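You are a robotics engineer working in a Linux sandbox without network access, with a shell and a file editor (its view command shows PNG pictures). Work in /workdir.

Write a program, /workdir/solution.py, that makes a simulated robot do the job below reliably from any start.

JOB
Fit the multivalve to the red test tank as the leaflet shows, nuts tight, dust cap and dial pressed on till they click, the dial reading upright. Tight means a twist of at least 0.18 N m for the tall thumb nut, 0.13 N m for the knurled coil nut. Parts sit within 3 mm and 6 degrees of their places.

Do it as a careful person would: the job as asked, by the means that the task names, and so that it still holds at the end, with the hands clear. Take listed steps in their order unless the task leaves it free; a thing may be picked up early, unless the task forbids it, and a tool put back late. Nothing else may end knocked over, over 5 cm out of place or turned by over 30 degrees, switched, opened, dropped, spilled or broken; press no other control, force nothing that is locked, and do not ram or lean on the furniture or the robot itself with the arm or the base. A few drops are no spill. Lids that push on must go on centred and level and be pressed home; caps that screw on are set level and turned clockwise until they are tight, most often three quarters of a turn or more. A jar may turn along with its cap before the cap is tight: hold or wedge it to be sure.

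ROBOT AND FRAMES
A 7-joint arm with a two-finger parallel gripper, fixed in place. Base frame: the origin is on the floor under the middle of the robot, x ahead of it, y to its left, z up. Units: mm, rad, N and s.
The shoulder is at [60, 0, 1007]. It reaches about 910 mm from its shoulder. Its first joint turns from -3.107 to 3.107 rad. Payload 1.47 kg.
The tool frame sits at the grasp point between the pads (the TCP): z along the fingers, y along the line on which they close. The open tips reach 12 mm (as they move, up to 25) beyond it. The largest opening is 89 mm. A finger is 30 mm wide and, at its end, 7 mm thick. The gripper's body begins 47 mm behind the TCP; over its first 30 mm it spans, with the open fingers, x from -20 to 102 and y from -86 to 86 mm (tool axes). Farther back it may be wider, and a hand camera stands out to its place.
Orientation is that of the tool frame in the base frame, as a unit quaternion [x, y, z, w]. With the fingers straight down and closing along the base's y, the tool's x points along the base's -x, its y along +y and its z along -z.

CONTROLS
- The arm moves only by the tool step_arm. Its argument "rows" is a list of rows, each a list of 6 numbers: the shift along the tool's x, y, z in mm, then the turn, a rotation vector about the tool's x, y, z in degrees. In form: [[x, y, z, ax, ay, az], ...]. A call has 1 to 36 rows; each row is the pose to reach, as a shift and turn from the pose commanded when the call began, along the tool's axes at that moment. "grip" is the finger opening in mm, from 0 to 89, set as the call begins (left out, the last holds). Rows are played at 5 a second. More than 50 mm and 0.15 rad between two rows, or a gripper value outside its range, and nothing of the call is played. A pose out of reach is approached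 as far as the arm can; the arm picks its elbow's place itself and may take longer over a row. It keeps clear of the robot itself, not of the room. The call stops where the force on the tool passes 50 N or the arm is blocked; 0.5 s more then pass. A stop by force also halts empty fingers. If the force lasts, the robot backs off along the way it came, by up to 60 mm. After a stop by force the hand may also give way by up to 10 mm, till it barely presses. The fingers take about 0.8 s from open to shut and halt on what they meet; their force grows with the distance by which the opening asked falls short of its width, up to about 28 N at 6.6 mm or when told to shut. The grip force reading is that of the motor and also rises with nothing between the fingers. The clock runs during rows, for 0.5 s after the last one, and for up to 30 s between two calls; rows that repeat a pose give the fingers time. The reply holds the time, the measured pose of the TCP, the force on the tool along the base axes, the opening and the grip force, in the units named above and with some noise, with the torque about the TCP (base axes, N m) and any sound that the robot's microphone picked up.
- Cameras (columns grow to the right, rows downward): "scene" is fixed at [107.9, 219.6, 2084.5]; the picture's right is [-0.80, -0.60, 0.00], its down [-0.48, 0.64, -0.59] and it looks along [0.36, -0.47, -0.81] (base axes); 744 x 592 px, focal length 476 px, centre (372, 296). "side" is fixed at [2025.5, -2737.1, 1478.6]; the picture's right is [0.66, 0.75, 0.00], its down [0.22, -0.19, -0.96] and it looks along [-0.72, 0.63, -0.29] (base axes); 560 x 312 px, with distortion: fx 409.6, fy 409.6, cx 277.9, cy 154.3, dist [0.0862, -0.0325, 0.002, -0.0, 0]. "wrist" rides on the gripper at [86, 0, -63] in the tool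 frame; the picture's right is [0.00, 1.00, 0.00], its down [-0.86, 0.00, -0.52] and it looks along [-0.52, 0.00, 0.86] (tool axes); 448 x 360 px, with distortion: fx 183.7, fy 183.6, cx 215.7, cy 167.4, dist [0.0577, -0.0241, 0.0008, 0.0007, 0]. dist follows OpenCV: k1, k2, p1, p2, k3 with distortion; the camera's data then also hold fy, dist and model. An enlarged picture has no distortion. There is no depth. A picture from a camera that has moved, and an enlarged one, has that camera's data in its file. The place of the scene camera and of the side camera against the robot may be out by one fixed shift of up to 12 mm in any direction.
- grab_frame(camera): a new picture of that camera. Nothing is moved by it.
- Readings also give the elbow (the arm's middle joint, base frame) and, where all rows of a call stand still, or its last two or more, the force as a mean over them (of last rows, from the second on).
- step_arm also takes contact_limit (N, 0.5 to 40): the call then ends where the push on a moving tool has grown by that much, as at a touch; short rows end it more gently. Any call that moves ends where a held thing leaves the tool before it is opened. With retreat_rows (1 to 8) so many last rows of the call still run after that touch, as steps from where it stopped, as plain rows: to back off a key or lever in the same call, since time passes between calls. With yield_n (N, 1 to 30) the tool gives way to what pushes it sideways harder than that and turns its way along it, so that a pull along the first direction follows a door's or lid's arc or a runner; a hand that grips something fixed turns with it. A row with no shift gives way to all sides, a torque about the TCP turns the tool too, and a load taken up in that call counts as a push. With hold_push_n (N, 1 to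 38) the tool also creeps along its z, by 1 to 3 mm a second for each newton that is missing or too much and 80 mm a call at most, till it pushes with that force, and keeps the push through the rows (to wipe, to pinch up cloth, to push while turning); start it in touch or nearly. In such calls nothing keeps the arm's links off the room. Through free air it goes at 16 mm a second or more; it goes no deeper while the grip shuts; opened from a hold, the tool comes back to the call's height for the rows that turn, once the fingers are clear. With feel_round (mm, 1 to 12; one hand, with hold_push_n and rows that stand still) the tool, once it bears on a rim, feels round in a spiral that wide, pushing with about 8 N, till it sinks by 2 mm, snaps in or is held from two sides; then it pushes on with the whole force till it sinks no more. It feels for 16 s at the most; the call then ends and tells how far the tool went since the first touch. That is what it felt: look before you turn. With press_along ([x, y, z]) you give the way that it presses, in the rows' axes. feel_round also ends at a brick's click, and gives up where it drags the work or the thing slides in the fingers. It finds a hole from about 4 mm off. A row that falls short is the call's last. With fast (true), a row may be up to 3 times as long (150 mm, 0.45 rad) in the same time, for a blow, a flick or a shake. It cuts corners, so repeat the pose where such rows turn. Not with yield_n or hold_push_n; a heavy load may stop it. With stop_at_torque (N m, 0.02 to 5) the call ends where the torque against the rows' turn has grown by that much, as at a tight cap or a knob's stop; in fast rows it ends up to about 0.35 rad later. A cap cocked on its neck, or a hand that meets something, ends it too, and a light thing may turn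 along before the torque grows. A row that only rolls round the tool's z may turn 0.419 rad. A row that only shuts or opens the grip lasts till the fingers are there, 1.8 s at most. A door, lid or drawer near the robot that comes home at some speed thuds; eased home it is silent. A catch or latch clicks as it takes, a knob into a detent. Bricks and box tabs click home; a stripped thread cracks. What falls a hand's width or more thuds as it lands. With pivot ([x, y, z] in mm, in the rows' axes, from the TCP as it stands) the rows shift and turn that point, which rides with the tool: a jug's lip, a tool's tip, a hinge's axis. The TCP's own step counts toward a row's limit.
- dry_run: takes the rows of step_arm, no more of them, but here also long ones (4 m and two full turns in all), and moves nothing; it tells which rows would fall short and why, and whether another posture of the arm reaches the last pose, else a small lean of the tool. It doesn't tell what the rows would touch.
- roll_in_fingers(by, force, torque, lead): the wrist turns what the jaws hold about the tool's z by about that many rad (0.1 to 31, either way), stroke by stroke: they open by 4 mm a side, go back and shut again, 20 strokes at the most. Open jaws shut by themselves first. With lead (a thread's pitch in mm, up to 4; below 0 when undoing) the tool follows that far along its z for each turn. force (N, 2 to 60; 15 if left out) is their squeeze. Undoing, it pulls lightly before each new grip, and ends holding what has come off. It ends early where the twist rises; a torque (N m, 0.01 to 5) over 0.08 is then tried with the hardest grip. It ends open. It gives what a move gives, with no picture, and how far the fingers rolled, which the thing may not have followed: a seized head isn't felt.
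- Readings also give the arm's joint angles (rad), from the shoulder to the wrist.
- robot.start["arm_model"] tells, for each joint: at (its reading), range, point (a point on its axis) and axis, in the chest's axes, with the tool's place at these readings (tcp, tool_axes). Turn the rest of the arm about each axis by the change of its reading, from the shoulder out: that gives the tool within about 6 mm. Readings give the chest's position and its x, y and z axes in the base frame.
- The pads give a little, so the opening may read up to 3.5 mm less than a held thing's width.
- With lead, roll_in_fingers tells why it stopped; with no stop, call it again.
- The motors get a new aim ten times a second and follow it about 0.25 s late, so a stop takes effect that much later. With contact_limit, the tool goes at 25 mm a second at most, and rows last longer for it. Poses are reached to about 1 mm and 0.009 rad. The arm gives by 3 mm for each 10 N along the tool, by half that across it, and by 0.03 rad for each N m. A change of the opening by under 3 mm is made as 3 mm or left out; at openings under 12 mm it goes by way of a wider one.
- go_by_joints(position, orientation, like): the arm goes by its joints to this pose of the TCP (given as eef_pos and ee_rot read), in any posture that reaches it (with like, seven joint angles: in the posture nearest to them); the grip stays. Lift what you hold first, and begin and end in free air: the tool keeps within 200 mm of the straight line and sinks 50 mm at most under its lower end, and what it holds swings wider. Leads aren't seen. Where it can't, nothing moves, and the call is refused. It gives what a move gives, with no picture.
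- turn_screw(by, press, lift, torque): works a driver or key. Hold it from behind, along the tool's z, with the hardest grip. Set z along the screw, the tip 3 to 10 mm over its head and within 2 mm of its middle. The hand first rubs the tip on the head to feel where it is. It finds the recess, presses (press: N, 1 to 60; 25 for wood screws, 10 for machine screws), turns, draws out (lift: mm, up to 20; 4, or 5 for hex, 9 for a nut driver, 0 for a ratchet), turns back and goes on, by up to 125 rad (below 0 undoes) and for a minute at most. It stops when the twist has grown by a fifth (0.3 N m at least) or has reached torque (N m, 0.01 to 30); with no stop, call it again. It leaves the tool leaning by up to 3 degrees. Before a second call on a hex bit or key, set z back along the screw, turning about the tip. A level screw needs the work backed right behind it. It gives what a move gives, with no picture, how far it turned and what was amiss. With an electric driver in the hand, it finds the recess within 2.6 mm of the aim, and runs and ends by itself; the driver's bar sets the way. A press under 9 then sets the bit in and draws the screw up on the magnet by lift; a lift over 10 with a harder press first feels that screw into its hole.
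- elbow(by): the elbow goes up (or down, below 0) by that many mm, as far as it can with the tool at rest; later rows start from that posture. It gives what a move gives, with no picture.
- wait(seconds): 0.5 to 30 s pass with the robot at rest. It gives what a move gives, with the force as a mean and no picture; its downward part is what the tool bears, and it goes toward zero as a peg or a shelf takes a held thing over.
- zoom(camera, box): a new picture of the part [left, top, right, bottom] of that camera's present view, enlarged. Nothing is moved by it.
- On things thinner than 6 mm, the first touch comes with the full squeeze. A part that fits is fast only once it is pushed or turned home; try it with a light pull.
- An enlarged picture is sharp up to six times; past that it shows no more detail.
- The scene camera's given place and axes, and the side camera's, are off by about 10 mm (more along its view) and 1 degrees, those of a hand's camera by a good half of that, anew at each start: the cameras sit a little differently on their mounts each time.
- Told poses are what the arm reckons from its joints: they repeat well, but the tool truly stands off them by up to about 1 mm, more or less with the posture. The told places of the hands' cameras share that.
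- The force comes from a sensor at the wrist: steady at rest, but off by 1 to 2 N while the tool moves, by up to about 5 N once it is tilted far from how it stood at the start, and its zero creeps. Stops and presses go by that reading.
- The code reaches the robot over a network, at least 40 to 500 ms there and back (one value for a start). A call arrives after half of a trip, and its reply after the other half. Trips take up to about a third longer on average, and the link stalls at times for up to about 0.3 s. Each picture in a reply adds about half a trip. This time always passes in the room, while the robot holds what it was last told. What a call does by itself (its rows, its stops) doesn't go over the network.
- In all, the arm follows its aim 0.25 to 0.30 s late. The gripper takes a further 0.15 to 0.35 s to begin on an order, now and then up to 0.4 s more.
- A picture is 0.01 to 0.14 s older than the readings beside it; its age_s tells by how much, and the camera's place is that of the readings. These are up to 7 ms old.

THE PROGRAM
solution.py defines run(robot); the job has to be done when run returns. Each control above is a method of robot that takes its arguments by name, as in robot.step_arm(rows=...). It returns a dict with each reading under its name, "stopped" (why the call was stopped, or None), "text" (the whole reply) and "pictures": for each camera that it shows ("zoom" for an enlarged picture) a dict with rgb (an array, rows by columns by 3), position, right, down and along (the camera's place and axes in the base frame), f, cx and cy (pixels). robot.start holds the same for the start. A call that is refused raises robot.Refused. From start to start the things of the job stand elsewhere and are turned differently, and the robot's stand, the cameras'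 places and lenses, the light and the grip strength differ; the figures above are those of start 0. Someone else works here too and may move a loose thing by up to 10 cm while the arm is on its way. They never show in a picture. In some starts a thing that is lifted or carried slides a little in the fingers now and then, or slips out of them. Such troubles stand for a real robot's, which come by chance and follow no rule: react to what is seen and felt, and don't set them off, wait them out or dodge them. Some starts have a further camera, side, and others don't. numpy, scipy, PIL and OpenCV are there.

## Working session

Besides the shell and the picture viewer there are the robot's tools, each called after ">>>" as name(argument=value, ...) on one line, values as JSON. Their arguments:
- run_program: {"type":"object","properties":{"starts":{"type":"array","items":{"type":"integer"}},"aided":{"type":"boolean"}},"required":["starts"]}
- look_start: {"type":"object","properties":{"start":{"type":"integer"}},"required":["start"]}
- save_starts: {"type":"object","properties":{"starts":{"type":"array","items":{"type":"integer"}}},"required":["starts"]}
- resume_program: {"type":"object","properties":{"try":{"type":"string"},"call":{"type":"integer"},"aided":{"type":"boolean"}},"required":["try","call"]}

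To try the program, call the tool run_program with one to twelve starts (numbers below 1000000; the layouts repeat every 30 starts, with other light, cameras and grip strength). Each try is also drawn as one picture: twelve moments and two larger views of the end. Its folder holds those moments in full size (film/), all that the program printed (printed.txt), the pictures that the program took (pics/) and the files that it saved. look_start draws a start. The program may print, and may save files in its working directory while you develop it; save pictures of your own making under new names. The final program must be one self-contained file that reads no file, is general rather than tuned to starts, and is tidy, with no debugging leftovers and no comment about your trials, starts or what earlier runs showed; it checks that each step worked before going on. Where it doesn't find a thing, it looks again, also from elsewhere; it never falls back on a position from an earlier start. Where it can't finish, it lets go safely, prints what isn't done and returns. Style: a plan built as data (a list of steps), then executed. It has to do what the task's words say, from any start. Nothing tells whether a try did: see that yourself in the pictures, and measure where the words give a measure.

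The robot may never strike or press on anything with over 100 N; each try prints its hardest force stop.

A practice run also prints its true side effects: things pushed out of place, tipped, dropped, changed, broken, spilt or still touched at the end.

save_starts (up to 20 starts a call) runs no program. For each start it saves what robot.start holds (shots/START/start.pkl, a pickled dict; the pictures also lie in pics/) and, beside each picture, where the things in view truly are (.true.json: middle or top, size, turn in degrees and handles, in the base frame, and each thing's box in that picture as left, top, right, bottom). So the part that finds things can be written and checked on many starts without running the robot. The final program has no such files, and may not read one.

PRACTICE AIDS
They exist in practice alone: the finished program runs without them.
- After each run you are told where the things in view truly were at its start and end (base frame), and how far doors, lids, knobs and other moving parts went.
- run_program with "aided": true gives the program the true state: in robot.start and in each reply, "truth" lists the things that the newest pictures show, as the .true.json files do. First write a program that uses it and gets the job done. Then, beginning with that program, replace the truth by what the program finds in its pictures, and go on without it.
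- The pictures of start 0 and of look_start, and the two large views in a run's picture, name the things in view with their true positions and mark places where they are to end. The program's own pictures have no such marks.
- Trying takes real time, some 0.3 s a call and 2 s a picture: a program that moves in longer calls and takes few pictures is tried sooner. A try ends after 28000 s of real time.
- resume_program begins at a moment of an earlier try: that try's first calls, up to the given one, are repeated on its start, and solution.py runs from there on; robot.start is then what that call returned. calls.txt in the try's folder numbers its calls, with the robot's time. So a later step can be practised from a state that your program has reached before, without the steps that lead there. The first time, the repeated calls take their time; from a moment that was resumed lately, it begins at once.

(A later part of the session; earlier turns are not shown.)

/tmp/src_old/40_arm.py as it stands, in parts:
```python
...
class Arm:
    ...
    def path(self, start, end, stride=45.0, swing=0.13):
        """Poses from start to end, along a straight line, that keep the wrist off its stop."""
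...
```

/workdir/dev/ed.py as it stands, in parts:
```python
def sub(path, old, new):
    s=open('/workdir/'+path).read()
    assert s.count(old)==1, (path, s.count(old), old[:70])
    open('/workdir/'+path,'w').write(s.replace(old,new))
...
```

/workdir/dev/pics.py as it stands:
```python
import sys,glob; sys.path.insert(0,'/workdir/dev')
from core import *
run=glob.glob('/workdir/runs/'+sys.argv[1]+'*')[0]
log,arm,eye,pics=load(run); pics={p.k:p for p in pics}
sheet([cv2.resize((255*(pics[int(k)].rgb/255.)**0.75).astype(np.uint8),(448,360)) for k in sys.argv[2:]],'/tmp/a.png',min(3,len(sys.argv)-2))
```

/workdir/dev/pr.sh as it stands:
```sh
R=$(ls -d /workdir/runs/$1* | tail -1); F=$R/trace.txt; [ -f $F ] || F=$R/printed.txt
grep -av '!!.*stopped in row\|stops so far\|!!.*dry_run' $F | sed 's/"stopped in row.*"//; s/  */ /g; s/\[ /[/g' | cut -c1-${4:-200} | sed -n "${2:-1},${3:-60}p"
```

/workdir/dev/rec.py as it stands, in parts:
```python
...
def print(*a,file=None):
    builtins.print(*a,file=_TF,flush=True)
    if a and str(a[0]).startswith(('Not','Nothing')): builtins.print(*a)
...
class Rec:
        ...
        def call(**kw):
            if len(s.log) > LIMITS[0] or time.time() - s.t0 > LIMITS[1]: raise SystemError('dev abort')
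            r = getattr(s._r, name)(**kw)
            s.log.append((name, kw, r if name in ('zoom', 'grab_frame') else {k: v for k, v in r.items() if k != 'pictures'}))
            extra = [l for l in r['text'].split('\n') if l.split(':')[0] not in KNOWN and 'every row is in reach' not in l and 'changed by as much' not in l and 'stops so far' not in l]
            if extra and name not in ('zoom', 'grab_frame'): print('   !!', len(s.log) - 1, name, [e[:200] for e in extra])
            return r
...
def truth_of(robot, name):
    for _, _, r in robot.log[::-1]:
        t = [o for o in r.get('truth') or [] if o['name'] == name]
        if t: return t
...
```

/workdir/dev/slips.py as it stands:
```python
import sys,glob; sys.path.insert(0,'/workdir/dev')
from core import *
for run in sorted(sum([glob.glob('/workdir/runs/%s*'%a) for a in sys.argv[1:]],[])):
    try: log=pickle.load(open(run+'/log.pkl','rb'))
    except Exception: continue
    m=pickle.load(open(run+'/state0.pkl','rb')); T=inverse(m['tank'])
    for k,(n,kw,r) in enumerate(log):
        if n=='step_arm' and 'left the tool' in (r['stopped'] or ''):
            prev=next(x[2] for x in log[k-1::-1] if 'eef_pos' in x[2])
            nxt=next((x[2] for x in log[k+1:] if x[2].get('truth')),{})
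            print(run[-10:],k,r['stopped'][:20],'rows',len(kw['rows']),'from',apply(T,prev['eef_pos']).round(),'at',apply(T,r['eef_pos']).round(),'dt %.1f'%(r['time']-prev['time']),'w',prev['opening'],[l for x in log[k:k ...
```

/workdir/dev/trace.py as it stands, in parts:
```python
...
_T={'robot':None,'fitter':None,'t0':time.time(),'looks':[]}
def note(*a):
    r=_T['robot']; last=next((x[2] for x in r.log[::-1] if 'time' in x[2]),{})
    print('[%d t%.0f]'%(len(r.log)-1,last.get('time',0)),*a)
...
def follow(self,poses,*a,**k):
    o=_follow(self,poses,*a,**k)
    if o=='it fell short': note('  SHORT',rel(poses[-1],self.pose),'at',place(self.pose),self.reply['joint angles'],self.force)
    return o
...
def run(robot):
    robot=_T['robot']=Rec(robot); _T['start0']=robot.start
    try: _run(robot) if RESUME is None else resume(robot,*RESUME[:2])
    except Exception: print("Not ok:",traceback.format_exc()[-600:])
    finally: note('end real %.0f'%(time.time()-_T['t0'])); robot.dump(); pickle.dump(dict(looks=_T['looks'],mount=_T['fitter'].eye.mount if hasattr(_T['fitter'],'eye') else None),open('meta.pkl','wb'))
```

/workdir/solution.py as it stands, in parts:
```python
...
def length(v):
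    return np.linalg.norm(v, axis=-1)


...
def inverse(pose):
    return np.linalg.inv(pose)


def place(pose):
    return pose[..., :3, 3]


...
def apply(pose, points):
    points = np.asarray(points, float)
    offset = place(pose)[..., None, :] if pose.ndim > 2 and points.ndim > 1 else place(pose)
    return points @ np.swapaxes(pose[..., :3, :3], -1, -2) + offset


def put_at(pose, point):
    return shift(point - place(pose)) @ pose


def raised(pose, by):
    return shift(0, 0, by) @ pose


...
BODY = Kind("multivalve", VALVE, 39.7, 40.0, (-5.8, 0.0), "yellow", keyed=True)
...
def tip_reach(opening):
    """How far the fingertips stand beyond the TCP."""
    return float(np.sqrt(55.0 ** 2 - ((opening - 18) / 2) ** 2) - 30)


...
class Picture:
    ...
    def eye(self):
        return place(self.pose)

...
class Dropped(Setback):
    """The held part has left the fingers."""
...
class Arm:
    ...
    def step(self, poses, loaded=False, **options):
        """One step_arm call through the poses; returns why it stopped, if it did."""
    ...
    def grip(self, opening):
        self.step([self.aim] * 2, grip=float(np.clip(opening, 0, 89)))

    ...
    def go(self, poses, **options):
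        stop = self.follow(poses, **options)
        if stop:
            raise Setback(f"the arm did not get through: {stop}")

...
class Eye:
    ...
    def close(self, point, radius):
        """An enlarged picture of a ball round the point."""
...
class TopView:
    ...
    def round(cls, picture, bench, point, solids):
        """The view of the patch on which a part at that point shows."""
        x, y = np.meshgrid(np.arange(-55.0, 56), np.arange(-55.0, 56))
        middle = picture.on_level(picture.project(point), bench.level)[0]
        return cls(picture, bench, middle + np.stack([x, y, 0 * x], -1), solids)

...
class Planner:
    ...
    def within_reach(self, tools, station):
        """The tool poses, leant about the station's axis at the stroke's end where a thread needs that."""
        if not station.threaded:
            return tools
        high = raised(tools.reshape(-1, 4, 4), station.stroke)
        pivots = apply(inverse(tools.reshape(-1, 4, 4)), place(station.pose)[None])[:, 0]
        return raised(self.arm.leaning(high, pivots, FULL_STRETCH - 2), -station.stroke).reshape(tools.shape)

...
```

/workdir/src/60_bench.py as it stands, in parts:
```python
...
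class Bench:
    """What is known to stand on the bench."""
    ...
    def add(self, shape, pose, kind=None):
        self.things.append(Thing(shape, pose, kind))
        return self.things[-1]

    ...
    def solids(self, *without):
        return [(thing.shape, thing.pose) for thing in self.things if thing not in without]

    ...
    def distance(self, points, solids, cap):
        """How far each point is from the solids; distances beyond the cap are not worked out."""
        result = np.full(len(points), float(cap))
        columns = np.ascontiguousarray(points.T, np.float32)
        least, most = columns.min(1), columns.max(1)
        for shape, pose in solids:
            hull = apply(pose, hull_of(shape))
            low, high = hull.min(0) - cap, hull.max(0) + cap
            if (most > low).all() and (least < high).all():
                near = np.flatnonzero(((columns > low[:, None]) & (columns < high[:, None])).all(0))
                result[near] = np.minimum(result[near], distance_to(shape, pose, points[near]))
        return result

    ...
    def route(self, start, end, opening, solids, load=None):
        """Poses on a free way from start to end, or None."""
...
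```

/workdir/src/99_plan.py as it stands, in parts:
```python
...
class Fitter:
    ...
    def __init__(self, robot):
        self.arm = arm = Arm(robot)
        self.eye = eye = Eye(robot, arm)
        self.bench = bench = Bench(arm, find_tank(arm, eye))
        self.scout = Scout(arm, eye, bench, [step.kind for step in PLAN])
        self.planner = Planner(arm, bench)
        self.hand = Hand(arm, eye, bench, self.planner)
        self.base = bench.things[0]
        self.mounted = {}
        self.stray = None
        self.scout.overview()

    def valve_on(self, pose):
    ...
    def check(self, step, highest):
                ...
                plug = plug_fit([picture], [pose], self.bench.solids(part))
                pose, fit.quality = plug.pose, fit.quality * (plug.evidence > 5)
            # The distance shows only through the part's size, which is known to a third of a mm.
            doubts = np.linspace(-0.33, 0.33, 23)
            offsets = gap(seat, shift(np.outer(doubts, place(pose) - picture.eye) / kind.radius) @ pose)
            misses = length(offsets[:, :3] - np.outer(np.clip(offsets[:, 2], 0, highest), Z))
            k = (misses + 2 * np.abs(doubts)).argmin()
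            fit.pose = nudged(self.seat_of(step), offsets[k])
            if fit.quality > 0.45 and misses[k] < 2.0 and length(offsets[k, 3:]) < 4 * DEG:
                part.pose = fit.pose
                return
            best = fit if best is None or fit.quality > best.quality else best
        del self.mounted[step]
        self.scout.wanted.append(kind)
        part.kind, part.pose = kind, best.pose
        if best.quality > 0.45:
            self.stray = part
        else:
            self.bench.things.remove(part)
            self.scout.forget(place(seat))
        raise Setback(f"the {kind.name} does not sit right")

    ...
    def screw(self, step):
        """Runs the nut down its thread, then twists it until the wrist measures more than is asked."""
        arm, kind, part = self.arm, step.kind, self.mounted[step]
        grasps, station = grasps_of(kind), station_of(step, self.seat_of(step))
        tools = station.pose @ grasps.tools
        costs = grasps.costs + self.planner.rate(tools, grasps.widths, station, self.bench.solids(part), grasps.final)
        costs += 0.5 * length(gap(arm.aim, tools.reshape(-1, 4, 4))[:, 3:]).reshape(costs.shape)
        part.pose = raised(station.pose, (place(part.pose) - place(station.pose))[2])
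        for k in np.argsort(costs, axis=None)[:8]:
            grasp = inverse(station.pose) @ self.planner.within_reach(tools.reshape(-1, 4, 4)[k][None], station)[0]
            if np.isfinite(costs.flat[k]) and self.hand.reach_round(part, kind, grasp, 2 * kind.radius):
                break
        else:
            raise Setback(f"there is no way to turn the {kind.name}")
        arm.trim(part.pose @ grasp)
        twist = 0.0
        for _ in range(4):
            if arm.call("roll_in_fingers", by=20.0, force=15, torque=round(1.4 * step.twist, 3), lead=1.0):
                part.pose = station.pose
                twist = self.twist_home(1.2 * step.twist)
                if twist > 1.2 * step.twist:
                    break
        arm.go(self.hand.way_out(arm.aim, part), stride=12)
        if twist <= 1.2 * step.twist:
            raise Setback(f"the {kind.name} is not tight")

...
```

```bash
cd /workdir && cat > /tmp/e.py <<'E'
import sys; sys.path.insert(0,'/workdir/dev')
from ed import *
P='src/99_plan.py'
sub(P,'''        self.mounted = {}
        self.stray = None
''','''        self.mounted = {}
        self.run_down = set()
        self.stray = None
''')
sub(P,'''        part.pose = raised(station.pose, (place(part.pose) - place(station.pose))[2])
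        for k in np.argsort(costs, axis=None)[:8]:
            grasp = inverse(station.pose) @ self.planner.within_reach(tools.reshape(-1, 4, 4)[k][None], station)[0]
''','''        part.pose = raised(station.pose, 0.0 if step in self.run_down else step.rest)
        for k in np.argsort(costs, axis=None)[:8]:
            grasp = inverse(station.pose) @ self.planner.within_reach(tools.reshape(-1, 4, 4)[k][None], station)[0]
            # The fingertips have to stay off what lies under the nut, or they would turn it along.
            grasp = raised(grasp, max(5 - apply(grasp, Z * tip_reach(2 * kind.radius))[2], 0))
''')
sub(P,'''                part.pose = station.pose
                twist =''','''                part.pose = station.pose
                self.run_down.add(step)
                twist =''')
sub(P,"misses[k] < 2.0 and","misses[k] < 2 + highest / 5 and")
sub(P,'''        del self.mounted[step]
        self.scout''','''        del self.mounted[step]
        self.run_down.discard(step)
        self.scout''')
sub('src/60_bench.py',"columns.min(1), columns.max(1)","columns.min(1, initial=np.inf), columns.max(1, initial=-np.inf)")
E
python3 /tmp/e.py
cat > dev/drop.py <<'E'
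# dev only: lets the valve fall part of the way through its first carry, looks at it and ends
_travel2=Bench.travel
_D={'done':False}
def travel(self,end,load=None):
    f=_T['fitter']
    if load is not None and not _D['done'] and f.hand.part.kind is BODY:
        _D['done']=True; arm=self.arm
        way=self.route(arm.aim,end,arm.opening,self.solids(),load)
        pts=np.array([place(p@f.hand.held) for p in way]); s=np.r_[0,np.cumsum(length(np.diff(pts,axis=0)))]
        share=np.random.default_rng(int(abs(_T['start0']['eef_pos'][0]*10+_T['start0']['eef_pos'][1]*1000))).uniform(0.05,0.95)
        k=int(np.searchsorted(s,share*s[-1]))
        arm.follow(way[:k+1])
        note('DROP share %.2f len %.0f at'%(share,s[-1]),apply(inverse(self.tank),pts[k]).round())
        with suppress(Dropped): arm.grip(89)
        arm.call('wait',seconds=2.0)
        arm.go([raised(arm.aim,40)])
        if STOP:
            f.eye.close(put_at(np.eye(4),pts[k]*(1,1,0)+780*Z)[:3,3],170)
            r=_T['robot'].grab_frame(camera='scene')
            t=truth_of(_T['robot'],'multivalve')[0]
            builtins.print('share %.2f len %.0f'%(share,s[-1]),apply(inverse(self.tank),pts[k]).round(),'->',apply(inverse(self.tank),np.array(t['centre'])).round(),'tilt',t['tilt'],'call',len(_T['robot'].log))
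            raise SystemError('stop')
        raise Dropped('induced')
    return _travel2(self,end,load)
Bench.travel=travel
STOP=True
E
sed -i 's/except Exception: print("Not ok:",traceback.format_exc()\[-600:\])/except SystemError as e: print("Not ok",e)\n    except Exception: print("Not ok:",traceback.format_exc()[-600:])/' dev/trace.py
python3 dev/build.py dev/rec.py dev/trace.py dev/drop.py && python3 -c "import ast;ast.parse(open('solution.py').read())"; python3 dev/slips.py 035 | tail; python3 dev/slips.py 034 | tail -20
```

```text
35_start18 119 stopped in row 25: t rows 26 from [  54. -157.  -32.] at [  44. -161.  -14.] dt 6.2 w 25.5 []
35_start18 419 stopped in row 8: th rows 17 from [  9. 147. -33.] at [-71. 100. -15.] dt 2.9 w 22.4 []
035_start7 199 stopped in row 4: th rows 28 from [-152.  -65.  -33.] at [-152.  -66.  -15.] dt 1.7 w 25.6 []
035_start7 282 stopped in row 14: t rows 28 from [-153.  -63.  -34.] at [-149.  -72.  -15.] dt 3.6 w 24.8 []
035_start7 321 stopped in row 23: t rows 36 from [-107. -130.  -34.] at [-106. -124.   28.] dt 5.7 w 24.8 []
035_start8 66 stopped in row 7: th rows 20 from [202.  32.  71.] at [93. 66. 71.] dt 2.7 w 80.0 []
34_start10 99 stopped in row 31: t rows 31 from [ 42. 141. -31.] at [ 76. 133.  38.] dt 7.5 w 25.7 []
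34_start16 179 stopped in row 8: th rows 30 from [-163.   89.  -33.] at [-166.   86.   -4.] dt 3.0 w 25.7 []
34_start16 301 stopped in row 12: t rows 31 from [-176.  -98.  -36.] at [-144.  -77.   14.] dt 3.8 w 36.7 []
34_start16 368 stopped in row 13: t rows 27 from [  26. -132.  -25.] at [ 85. -77.  44.] dt 4.1 w 31.9 []
34_start16 394 stopped in row 11: t rows 31 from [ 126. -188.  -28.] at [174. -48. -11.] dt 4.0 w 27.1 []
34_start18 99 stopped in row 9: th rows 20 from [  80. -167.  -31.] at [  63. -167.  -13.] dt 2.8 w 25.2 []
34_start31 176 stopped in row 4: th rows 26 from [-188.   85.  -32.] at [-188.   85.  -14.] dt 1.8 w 24.9 []
034_start8 115 stopped in row 5: th rows 18 from [202.  32.  70.] at [168.  29.  98.] dt 2.5 w 80.0 ['heard: thud']
```

>>> run_program(starts=[0,1,2,3,4,5,9,10,12,14,15,16], aided=true)

```text
start 0: the program ran to its end; ended at 166 s after 98 calls; force stops 0; side effects: none; picture: runs/036_start0/film.png
truly, at the start (base frame, mm): seal ring middle [746.0, -152.0, 753.0], turned -45.0 degrees; multivalve middle [908.0, -88.0, 799.0], turned -45.0 degrees; valve coil middle [575.0, 217.0, 754.0], turned 79.0 degrees; tall thumb nut middle [773.0, -60.0, 753.0], turned 175.0 degrees; tall thumb nut middle [595.0, 118.0, 753.0], turned -162.0 degrees; dust cap middle [450.0, 61.0, 748.0], turned -84.0 degrees; level dial middle [644.0, 150.0, 748.0], turned 41.0 degrees; knurled coil nut middle [576.0, 6.0, 747.0], turned -159.0 degrees
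truly, at the end (base frame, mm): seal ring middle [728.0, 36.0, 812.0], turned -42.0 degrees; multivalve middle [900.0, 7.0, 770.0], turned -64.0 degrees; valve coil middle [575.0, 217.0, 754.0], turned 79.0 degrees; tall thumb nut middle [650.0, -90.0, 752.0], turned 13.0 degrees; tall thumb nut middle [595.0, 118.0, 753.0], turned -162.0 degrees; dust cap middle [450.0, 61.0, 748.0], turned -84.0 degrees; level dial middle [644.0, 150.0, 748.0], turned 41.0 degrees; knurled coil nut middle [576.0, 6.0, 747.0], turned -159.0 degrees; multivalve leaflet middle [984.0, 133.0, 873.0], turned -39.0 degrees; guide tube middle [1163.0, -208.0, 764.0], turned -28.0 degrees
share 0.38 len 271 [83. 77. 68.] -> [141. 100. -42.] tilt 59 call 99
Not ok stop

start 1: the program ran to its end; ended at 147 s after 76 calls; force stops 0; side effects: none; picture: runs/036_start1/film.png
truly, at the start (base frame, mm): seal ring middle [677.0, -79.0, 753.0], turned -36.0 degrees; multivalve middle [837.0, -17.0, 799.0], turned -45.0 degrees; valve coil middle [570.0, 202.0, 754.0], turned -118.0 degrees; tall thumb nut middle [603.0, 264.0, 753.0], turned -180.0 degrees; tall thumb nut middle [571.0, -66.0, 753.0], turned 98.0 degrees; dust cap middle [785.0, -73.0, 748.0], turned 60.0 degrees; level dial middle [513.0, 48.0, 748.0], turned 108.0 degrees; knurled coil nut middle [760.0, -173.0, 747.0], turned 81.0 degrees
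truly, at the end (base frame, mm): seal ring middle [657.0, 106.0, 812.0], turned -76.0 degrees; multivalve middle [793.0, 78.0, 772.0], turned -77.0 degrees; valve coil middle [570.0, 202.0, 754.0], turned -118.0 degrees; tall thumb nut middle [603.0, 264.0, 753.0], turned -180.0 degrees; tall thumb nut middle [571.0, -66.0, 753.0], turned 98.0 degrees; dust cap middle [785.0, -73.0, 748.0], turned 60.0 degrees; level dial middle [513.0, 48.0, 748.0], turned 108.0 degrees; knurled coil nut middle [760.0, -173.0, 747.0], turned 81.0 degrees; multivalve leaflet middle [898.0, 255.0, 873.0], turned -41.0 degrees; guide tube middle [1093.0, -138.0, 764.0], turned -28.0 degrees
share 0.48 len 250 [101.  28.  93.] -> [115.  77. -38.] tilt 61 call 77
Not ok stop

start 2: the program ran to its end; ended at 179 s after 99 calls; force stops 0; side effects: none; picture: runs/036_start2/film.png
truly, at the start (base frame, mm): seal ring middle [537.0, 475.0, 753.0], turned -2.0 degrees; multivalve middle [604.0, 630.0, 799.0], turned 0.0 degrees; valve coil middle [258.0, 538.0, 754.0], turned -51.0 degrees; tall thumb nut middle [331.0, 698.0, 753.0], turned -165.0 degrees; tall thumb nut middle [392.0, 439.0, 753.0], turned -111.0 degrees; dust cap middle [183.0, 448.0, 748.0], turned 125.0 degrees; level dial middle [452.0, 488.0, 748.0], turned -5.0 degrees; knurled coil nut middle [491.0, 564.0, 747.0], turned 66.0 degrees
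truly, at the end (base frame, mm): seal ring middle [390.0, 590.0, 812.0], turned -75.0 degrees; multivalve middle [394.0, 590.0, 810.0], turned 0.0 degrees; valve coil middle [258.0, 538.0, 754.0], turned -51.0 degrees; tall thumb nut middle [331.0, 698.0, 753.0], turned -165.0 degrees; tall thumb nut middle [392.0, 439.0, 753.0], turned -111.0 degrees; dust cap middle [183.0, 448.0, 748.0], turned 125.0 degrees; level dial middle [452.0, 488.0, 748.0], turned -5.0 degrees; knurled coil nut middle [520.0, 553.0, 747.0], turned 80.0 degrees; multivalve leaflet middle [353.0, 883.0, 873.0], turned -10.0 degrees
share 0.91 len 272 [ 0.  0. 93.] -> [ 4. -1.  0.] tilt 0 call 100
Not ok stop

start 3: the program ran to its end; ended at 121 s after 74 calls; force stops 0; side effects: none; picture: runs/036_start3/film.png
truly, at the start (base frame, mm): seal ring middle [675.0, -152.0, 753.0], turned -45.0 degrees; multivalve middle [837.0, -88.0, 799.0], turned -45.0 degrees; valve coil middle [670.0, 249.0, 754.0], turned 45.0 degrees; tall thumb nut middle [443.0, 142.0, 753.0], turned 20.0 degrees; tall thumb nut middle [452.0, 53.0, 753.0], turned -34.0 degrees; dust cap middle [605.0, 153.0, 748.0], turned 131.0 degrees; level dial middle [779.0, -173.0, 748.0], turned -137.0 degrees; knurled coil nut middle [516.0, 89.0, 747.0], turned 22.0 degrees
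truly, at the end (base frame, mm): seal ring middle [658.0, 34.0, 812.0], turned -46.0 degrees; multivalve middle [890.0, -4.0, 770.0], turned 7.0 degrees; valve coil middle [670.0, 249.0, 754.0], turned 45.0 degrees; tall thumb nut middle [443.0, 142.0, 753.0], turned 20.0 degrees; tall thumb nut middle [452.0, 53.0, 753.0], turned -34.0 degrees; dust cap middle [605.0, 153.0, 748.0], turned 131.0 degrees; level dial middle [779.0, -173.0, 748.0], turned -137.0 degrees; knurled coil nut middle [516.0, 89.0, 747.0], turned 22.0 degrees; multivalve leaflet middle [940.0, 166.0, 873.0], turned -38.0 degrees; guide tube middle [1093.0, -208.0, 764.0], turned -28.0 degrees; guide tube middle [1142.0, -159.0, 764.0], turned 6.0 degrees; injector coil middle [1193.0, -98.0, 753.0], turned -65.0 degrees; guide tube middle [1146.0, -261.0, 764.0], turned -45.0 degrees; guide tube middle [1195.0, -212.0, 764.0], turned -11.0 degrees
share 0.06 len 271 [178.  52.  68.] -> [191. 135. -40.] tilt 59 call 75
Not ok stop

start 4: the program ran to its end; ended at 132 s after 71 calls; force stops 0; side effects: none; picture: runs/036_start4/film.png
truly, at the start (base frame, mm): seal ring middle [635.0, -46.0, 753.0], turned -46.0 degrees; multivalve middle [802.0, 19.0, 799.0], turned -45.0 degrees; valve coil middle [458.0, 159.0, 754.0], turned 13.0 degrees; tall thumb nut middle [527.0, 277.0, 753.0], turned 89.0 degrees; tall thumb nut middle [621.0, 342.0, 753.0], turned -141.0 degrees; dust cap middle [586.0, 308.0, 748.0], turned -178.0 degrees; level dial middle [707.0, 231.0, 748.0], turned -45.0 degrees; knurled coil nut middle [494.0, 227.0, 747.0], turned 142.0 degrees
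truly, at the end (base frame, mm): seal ring middle [622.0, 141.0, 812.0], turned -50.0 degrees; multivalve middle [778.0, 161.0, 770.0], turned -27.0 degrees; valve coil middle [458.0, 159.0, 754.0], turned 13.0 degrees; tall thumb nut middle [527.0, 277.0, 753.0], turned 89.0 degrees; tall thumb nut middle [621.0, 342.0, 753.0], turned -141.0 degrees; dust cap middle [586.0, 308.0, 748.0], turned -178.0 degrees; level dial middle [706.0, 233.0, 748.0], turned -45.0 degrees; knurled coil nut middle [494.0, 227.0, 747.0], turned 142.0 degrees; multivalve leaflet middle [869.0, 324.0, 873.0], turned -51.0 degrees
share 0.78 len 272 [23. 23. 93.] -> [ 95. 124. -40.] tilt 59 call 72
Not ok stop

start 5: the program ran to its end; ended at 130 s after 77 calls; force stops 0; side effects: none; picture: runs/036_start5/film.png
truly, at the start (base frame, mm): seal ring middle [677.0, 23.0, 753.0], turned -4.0 degrees; multivalve middle [754.0, 180.0, 799.0], turned 0.0 degrees; valve coil middle [574.0, 287.0, 754.0], turned -11.0 degrees; tall thumb nut middle [389.0, 243.0, 753.0], turned -124.0 degrees; tall thumb nut middle [600.0, -27.0, 753.0], turned -109.0 degrees; dust cap middle [764.0, -3.0, 748.0], turned -132.0 degrees; level dial middle [462.0, 9.0, 748.0], turned 16.0 degrees; knurled coil nut middle [410.0, 76.0, 747.0], turned 1.0 degrees; multivalve leaflet middle [550.0, 448.0, 873.0], turned -2.0 degrees
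truly, at the end (base frame, mm): seal ring middle [540.0, 140.0, 812.0], turned -7.0 degrees; multivalve middle [685.0, 190.0, 798.0], turned 18.0 degrees; valve coil middle [574.0, 287.0, 754.0], turned -11.0 degrees; tall thumb nut middle [389.0, 243.0, 753.0], turned -124.0 degrees; tall thumb nut middle [600.0, -27.0, 753.0], turned -109.0 degrees; dust cap middle [764.0, -3.0, 748.0], turned -132.0 degrees; level dial middle [462.0, 9.0, 748.0], turned 16.0 degrees; knurled coil nut middle [410.0, 76.0, 747.0], turned 1.0 degrees; multivalve leaflet middle [550.0, 448.0, 873.0], turned -2.0 degrees; guide tube middle [1020.0, 275.0, 764.0], turned 17.0 degrees
share 0.54 len 241 [85. 17. 93.] -> [145.  51. -12.] tilt 1 call 78
Not ok stop

start 9: the program ran to its end; ended at 384 s after 206 calls; force stops 0; side effects: none; picture: runs/036_start9/film.png
truly, at the start (base frame, mm): seal ring middle [635.0, 170.0, 753.0], turned 0.0 degrees; multivalve middle [704.0, 330.0, 799.0], turned 0.0 degrees; valve coil middle [381.0, 166.0, 754.0], turned -69.0 degrees; tall thumb nut middle [273.0, 169.0, 753.0], turned 69.0 degrees; tall thumb nut middle [496.0, 131.0, 753.0], turned -1.0 degrees; dust cap middle [600.0, 95.0, 748.0], turned 14.0 degrees; level dial middle [545.0, 381.0, 750.0], turned 133.0 degrees; knurled coil nut middle [543.0, 159.0, 747.0], turned -156.0 degrees
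truly, at the end (base frame, mm): seal ring middle [525.0, 286.0, 817.0], turned -15.0 degrees; multivalve middle [704.0, 330.0, 799.0], turned 0.0 degrees; valve coil middle [381.0, 166.0, 754.0], turned -69.0 degrees; tall thumb nut middle [273.0, 169.0, 753.0], turned 69.0 degrees; tall thumb nut middle [496.0, 131.0, 753.0], turned -1.0 degrees; dust cap middle [600.0, 95.0, 748.0], turned 14.0 degrees; level dial middle [545.0, 381.0, 750.0], turned 133.0 degrees; knurled coil nut middle [543.0, 159.0, 747.0], turned -156.0 degrees; multivalve leaflet middle [556.0, 577.0, 873.0], turned 10.0 degrees
Not done: seal ring round the collar, multivalve on the studs, first thumb nut tight, second thumb nut tight, dust cap clicked on, dial clicked on upright, coil on its post, coil nut tight

start 10: the program ran to its end; ended at 131 s after 73 calls; force stops 0; side effects: none; picture: runs/036_start10/film.png
truly, at the start (base frame, mm): seal ring middle [425.0, 162.0, 753.0], turned -44.0 degrees; multivalve middle [590.0, 231.0, 799.0], turned -45.0 degrees; valve coil middle [228.0, 362.0, 754.0], turned -168.0 degrees; tall thumb nut middle [250.0, 435.0, 753.0], turned 175.0 degrees; tall thumb nut middle [549.0, 410.0, 753.0], turned -56.0 degrees; dust cap middle [369.0, 213.0, 748.0], turned -80.0 degrees; level dial middle [172.0, 420.0, 748.0], turned 39.0 degrees; knurled coil nut middle [349.0, 481.0, 747.0], turned 105.0 degrees; multivalve leaflet middle [623.0, 543.0, 873.0], turned -41.0 degrees
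truly, at the end (base frame, mm): seal ring middle [411.0, 356.0, 815.0], turned 8.0 degrees; multivalve middle [428.0, 542.0, 778.0], turned 57.0 degrees; valve coil middle [228.0, 362.0, 754.0], turned -168.0 degrees; tall thumb nut middle [250.0, 435.0, 753.0], turned 175.0 degrees; tall thumb nut middle [549.0, 410.0, 753.0], turned -56.0 degrees; dust cap middle [369.0, 213.0, 748.0], turned -80.0 degrees; level dial middle [172.0, 420.0, 748.0], turned 39.0 degrees; knurled coil nut middle [349.0, 481.0, 747.0], turned 105.0 degrees; multivalve leaflet middle [641.0, 560.0, 873.0], turned -47.0 degrees
share 0.64 len 273 [45. 45. 93.] -> [-121.  145.  -31.] tilt 155 call 74
Not ok stop

start 12: the program ran to its end; ended at 153 s after 75 calls; force stops 0; side effects: none; picture: runs/036_start12/film.png
truly, at the start (base frame, mm): seal ring middle [605.0, -81.0, 753.0], turned -45.0 degrees; multivalve middle [767.0, -17.0, 799.0], turned -45.0 degrees; valve coil middle [389.0, 86.0, 754.0], turned -93.0 degrees; tall thumb nut middle [433.0, 37.0, 753.0], turned 177.0 degrees; tall thumb nut middle [369.0, 247.0, 753.0], turned -162.0 degrees; dust cap middle [512.0, 203.0, 748.0], turned -15.0 degrees; level dial middle [391.0, 177.0, 748.0], turned -161.0 degrees; knurled coil nut middle [479.0, 7.0, 747.0], turned -60.0 degrees; multivalve leaflet middle [777.0, 283.0, 873.0], turned -59.0 degrees
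truly, at the end (base frame, mm): seal ring middle [587.0, 106.0, 812.0], turned -45.0 degrees; multivalve middle [747.0, 114.0, 770.0], turned -94.0 degrees; valve coil middle [389.0, 86.0, 754.0], turned -93.0 degrees; tall thumb nut middle [433.0, 37.0, 753.0], turned 177.0 degrees; tall thumb nut middle [369.0, 247.0, 753.0], turned -162.0 degrees; dust cap middle [512.0, 203.0, 748.0], turned -15.0 degrees; level dial middle [391.0, 177.0, 748.0], turned -161.0 degrees; knurled coil nut middle [479.0, 7.0, 747.0], turned -60.0 degrees; multivalve leaflet middle [797.0, 299.0, 873.0], turned -53.0 degrees
share 0.74 len 272 [35. 34. 93.] -> [107. 120. -40.] tilt 59 call 76
Not ok stop

start 14: the program ran to its end; ended at 208 s after 99 calls; force stops 0; side effects: none; picture: runs/036_start14/film.png
truly, at the start (base frame, mm): seal ring middle [370.0, 265.0, 753.0], turned -90.0 degrees; multivalve middle [530.0, 196.0, 799.0], turned -90.0 degrees; valve coil middle [444.0, 546.0, 754.0], turned -167.0 degrees; tall thumb nut middle [538.0, 549.0, 753.0], turned 148.0 degrees; tall thumb nut middle [361.0, 404.0, 753.0], turned -97.0 degrees; dust cap middle [541.0, 298.0, 748.0], turned 85.0 degrees; level dial middle [632.0, 360.0, 748.0], turned -173.0 degrees; knurled coil nut middle [402.0, 643.0, 747.0], turned -4.0 degrees; multivalve leaflet middle [788.0, 393.0, 873.0], turned -89.0 degrees
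truly, at the end (base frame, mm): seal ring middle [490.0, 410.0, 812.0], turned -83.0 degrees; multivalve middle [609.0, 231.0, 770.0], turned -53.0 degrees; valve coil middle [444.0, 546.0, 754.0], turned -167.0 degrees; tall thumb nut middle [343.0, 483.0, 753.0], turned -150.0 degrees; tall thumb nut middle [361.0, 404.0, 753.0], turned -97.0 degrees; dust cap middle [541.0, 298.0, 748.0], turned 85.0 degrees; level dial middle [632.0, 360.0, 748.0], turned -173.0 degrees; knurled coil nut middle [402.0, 643.0, 747.0], turned -4.0 degrees; multivalve leaflet middle [788.0, 393.0, 873.0], turned -89.0 degrees; guide tube middle [625.0, -70.0, 764.0], turned -73.0 degrees; guide tube middle [695.0, -70.0, 764.0], turned -39.0 degrees; injector coil middle [774.0, -63.0, 753.0], turned -110.0 degrees
share 0.21 len 273 [134.  65.  68.] -> [180. 117. -40.] tilt 59 call 100
Not ok stop

start 15: the program ran to its end; ended at 132 s after 75 calls; force stops 0; side effects: none; picture: runs/036_start15/film.png
truly, at the start (base frame, mm): seal ring middle [713.0, -193.0, 753.0], turned -48.0 degrees; multivalve middle [873.0, -123.0, 799.0], turned -45.0 degrees; valve coil middle [611.0, 155.0, 754.0], turned -82.0 degrees; tall thumb nut middle [468.0, -12.0, 753.0], turned 169.0 degrees; tall thumb nut middle [542.0, -46.0, 753.0], turned 91.0 degrees; dust cap middle [520.0, 162.0, 748.0], turned -29.0 degrees; level dial middle [529.0, 70.0, 748.0], turned -63.0 degrees; knurled coil nut middle [434.0, 39.0, 747.0], turned -144.0 degrees
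truly, at the end (base frame, mm): seal ring middle [693.0, -1.0, 812.0], turned -48.0 degrees; multivalve middle [826.0, -17.0, 771.0], turned -59.0 degrees; valve coil middle [611.0, 155.0, 754.0], turned -82.0 degrees; tall thumb nut middle [468.0, -12.0, 753.0], turned 169.0 degrees; tall thumb nut middle [542.0, -46.0, 753.0], turned 91.0 degrees; dust cap middle [520.0, 162.0, 748.0], turned -29.0 degrees; level dial middle [529.0, 70.0, 748.0], turned -63.0 degrees; knurled coil nut middle [434.0, 39.0, 747.0], turned -144.0 degrees; multivalve leaflet middle [867.0, 202.0, 873.0], turned -56.0 degrees; guide tube middle [1128.0, -244.0, 764.0], turned -28.0 degrees; guide tube middle [1177.0, -194.0, 764.0], turned 6.0 degrees
share 0.34 len 272 [99. 74. 67.] -> [107.  82. -39.] tilt 61 call 76
Not ok stop

start 16: the program ran to its end; ended at 165 s after 77 calls; force stops 0; side effects: none; picture: runs/036_start16/film.png
truly, at the start (base frame, mm): seal ring middle [640.0, -117.0, 753.0], turned -45.0 degrees; multivalve middle [802.0, -52.0, 799.0], turned -45.0 degrees; valve coil middle [548.0, -41.0, 754.0], turned -3.0 degrees; tall thumb nut middle [569.0, 230.0, 753.0], turned -90.0 degrees; tall thumb nut middle [482.0, 29.0, 753.0], turned 121.0 degrees; dust cap middle [466.0, -30.0, 748.0], turned 23.0 degrees; level dial middle [430.0, 126.0, 748.0], turned 36.0 degrees; knurled coil nut middle [394.0, 55.0, 747.0], turned -137.0 degrees
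truly, at the end (base frame, mm): seal ring middle [623.0, 71.0, 812.0], turned -41.0 degrees; multivalve middle [774.0, 64.0, 770.0], turned -49.0 degrees; valve coil middle [548.0, -41.0, 754.0], turned -3.0 degrees; tall thumb nut middle [569.0, 230.0, 753.0], turned -90.0 degrees; tall thumb nut middle [482.0, 29.0, 753.0], turned 121.0 degrees; dust cap middle [466.0, -30.0, 748.0], turned 23.0 degrees; level dial middle [430.0, 126.0, 748.0], turned 36.0 degrees; knurled coil nut middle [394.0, 55.0, 747.0], turned -137.0 degrees; multivalve leaflet middle [881.0, 152.0, 873.0], turned -45.0 degrees; guide tube middle [1057.0, -173.0, 764.0], turned -28.0 degrees; guide tube middle [1107.0, -124.0, 764.0], turned 6.0 degrees; injector coil middle [1158.0, -62.0, 753.0], turned -65.0 degrees
share 0.30 len 272 [115.  70.  68.] -> [112. 102. -40.] tilt 59 call 78
Not ok stop
```

```bash
cd /workdir && sh dev/pr.sh 036_start9 1 600 150 | grep -v "^ *\[.*see" | head -120
```

```text
[1 t3] call go_by_joints {} [199.2 459.4 1106.9] [0.1 0. 0.1]
[27 t35] ===== seal ring round the collar real 128
[30 t60] visit [-96, -54] 250 True
[36 t80] visit [146, -121] 170 True
[39 t80] take seal ring [145, -119] lean 0 w12 -> goal
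[44 t91] reach_round q0.69 n273 [-1.1 -0.4 0.3 -0.3 0.2 -0. ] TRUE-EST [0.8 0.2 -0.6] tilt 0/0
[46 t95] lower True left [0.26 0.22 1.44] dF [-0.5 -0.1 0.3]
[48 t98] took 10.4
Setback: the part slipped out of the fingers.
[55 t110] visit [108, -22] 250 True
[61 t120] visit [-12, -104] 250 True
[65 t126] visit [-30, 88] 250 True
[74 t135] visit [-90, -32] 250 True
[77 t141] visit [146, 56] 250 True
[81 t147] visit [262, 24] 250 True
[85 t154] visit [-138, -124] 250 True
[89 t164] visit [-150, 298] 250 True
[96 t180] visit [-6, -204] 250 True
[101 t193] visit [-62, 314] 250 True
[105 t201] visit [-14, 92] 250 True
[109 t206] visit [-50, -116] 250 True
[112 t215] visit [306, 230] 250 True
[116 t220] visit [220, 86] 250 True
[120 t226] visit [294, 300] 250 True
[123 t234] visit [-6, 328] 250 True
[133 t257] visit [12, 92] 250 True
[136 t262] visit [-250, 158] 250 True
[140 t269] visit [108, -24] 250 True
[146 t279] visit [-6, -104] 250 True
[151 t286] visit [-34, 90] 250 True
[159 t295] visit [-90, -28] 250 True
[162 t301] visit [160, 116] 250 True
[167 t310] visit [144, 36] 250 True
[173 t318] visit [-94, -94] 250 True
[177 t326] visit [186, -8] 250 True
[181 t331] visit [310, 58] 250 True
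[185 t341] visit [-166, 282] 250 True
[188 t344] visit [-84, 310] 250 True
[191 t347] visit [-20, 322] 250 True
[196 t359] visit [92, 14] 250 True
[201 t373] visit [-132, 320] 250 True
Setback: the seal ring was not found.
Not done: seal ring round the collar, multivalve on the studs, first thumb nut tight, second thumb nut tight, dust cap clicked on, dial clicked on upr
[206 t384] visit [0, 0] 300 True
[206 t384] end real 594
```

```bash
cd /workdir && python3 dev/pics.py 036_start9 56 62 66 78 102 141; grep -n "left the tool" runs/036_start9/trace.txt | cut -c1-200; cat src/50_eye.py | sed -n 1,70p
```

```text
19:   !! 50 step_arm ['stopped in row 20: the held thing left the tool; the commanded pose is now the measured one']
# ---------------------------------------------------------------- the wrist camera

class Eye:
    """Takes wrist pictures and knows where the camera truly sits on the hand."""

    def __init__(self, robot, arm):
        self.robot, self.arm = robot, arm
        self.mount = np.zeros(6)
        self.first = Picture(robot.start["pictures"]["wrist"], self.mount, arm.pose, arm.opening)
        self.on_hand = inverse(arm.pose) @ self.first.told

    def camera(self, tool):
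        return nudged(tool @ self.on_hand, self.mount)

    def wide(self):
        data = self.robot.grab_frame(camera="wrist")["pictures"]["wrist"]
        return Picture(data, self.mount, self.arm.pose, self.arm.opening)

    def close(self, point, radius):
        """An enlarged picture of a ball round the point."""
        camera = self.camera(self.arm.pose)
        size = np.array(self.first.rgb.shape[1::-1], float)
        middle = self.first.project(point, camera)
        ball = self.first.project(point + radius * np.vstack([camera[:3, :2].T, -camera[:3, :2].T]), camera)
        half = size * min((np.abs(ball - middle).max(0) / size).max(), 0.5)
        half = np.maximum(half, size / 12)
        middle = np.clip(middle, half, size - half)
        box = [int(round(value)) for value in (*(middle - half), *(middle + half))]
        data = self.robot.zoom(camera="wrist", box=box)["pictures"]["zoom"]
        return Picture(data, self.mount, self.arm.pose, self.arm.opening)

    def viewpoint(self, point, yaw, pitch, distance):
        """The tool pose that has the point in mid-picture, leaning as far as the reach needs.

        yaw counts from the arm's bearing; pitch turns the view towards straight down.
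        """
        leans = np.arange(-45, 60, 3) * DEG
        tools = turn(Z, self.arm.bearing(point)) @ turn(Y, -leans) @ pointing_down(yaw) @ turn(Y, pitch)
        cameras = tools @ self.on_hand
        tools = put_at(tools, point - axis(cameras) * distance - place(cameras))
        posture = self.arm.posture(tools)
        cost = np.abs(leans) + 0.05 * np.minimum(posture.strain, 100) + 2 * (posture.stretch > EASY_STRETCH)
        return tools[cost.argmin()]

    def calibrate(self, views, shape, pose):
        """Solves for the camera's mount and the pose of a shape.

        A view holds a picture, the shape's pose fitted to that alone, and the arm's error of place there.
        """
        slack = np.r_[6, 6, 6, 0.015, 0.015, 0.015, 20, 20, 20, 0, 0, 0.1, np.repeat([view[2] for view in views], 3)]
        values = np.r_[self.mount, np.zeros(len(slack) - 6)]
        matches = [match_edges(picture, shape, fit, (), 2.0, 0.8) for picture, fit, _ in views]

        def poses(trial):
            return shift(trial[12:].reshape(-1, 3)) @ nudged(pose, trial[6:12])

        def errors(trial):
            return np.concatenate([match.errors(seen, nudged(match.picture.told, trial[:6]))
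                                   for match, seen in zip(matches, poses(trial))])

        for reach in (12, 6, 3, 1.5, 1.0, 0.8):
            if reach < 2:
                matches = [match_edges(view[0], shape, seen, (), 2.0, reach) for view, seen in zip(views, poses(values))]
            weights = np.concatenate([match.weights for match in matches]) * max(reach, 0.8) ** 2
            values = robust_step(errors, values, np.flatnonzero(slack), slack, weights, reach)
            self.mount[:] = values[:6]
        support = np.concatenate([match.support for match in matches])
        return Fit(nudged(pose, values[6:12]), float(support.mean()), len(support))
```

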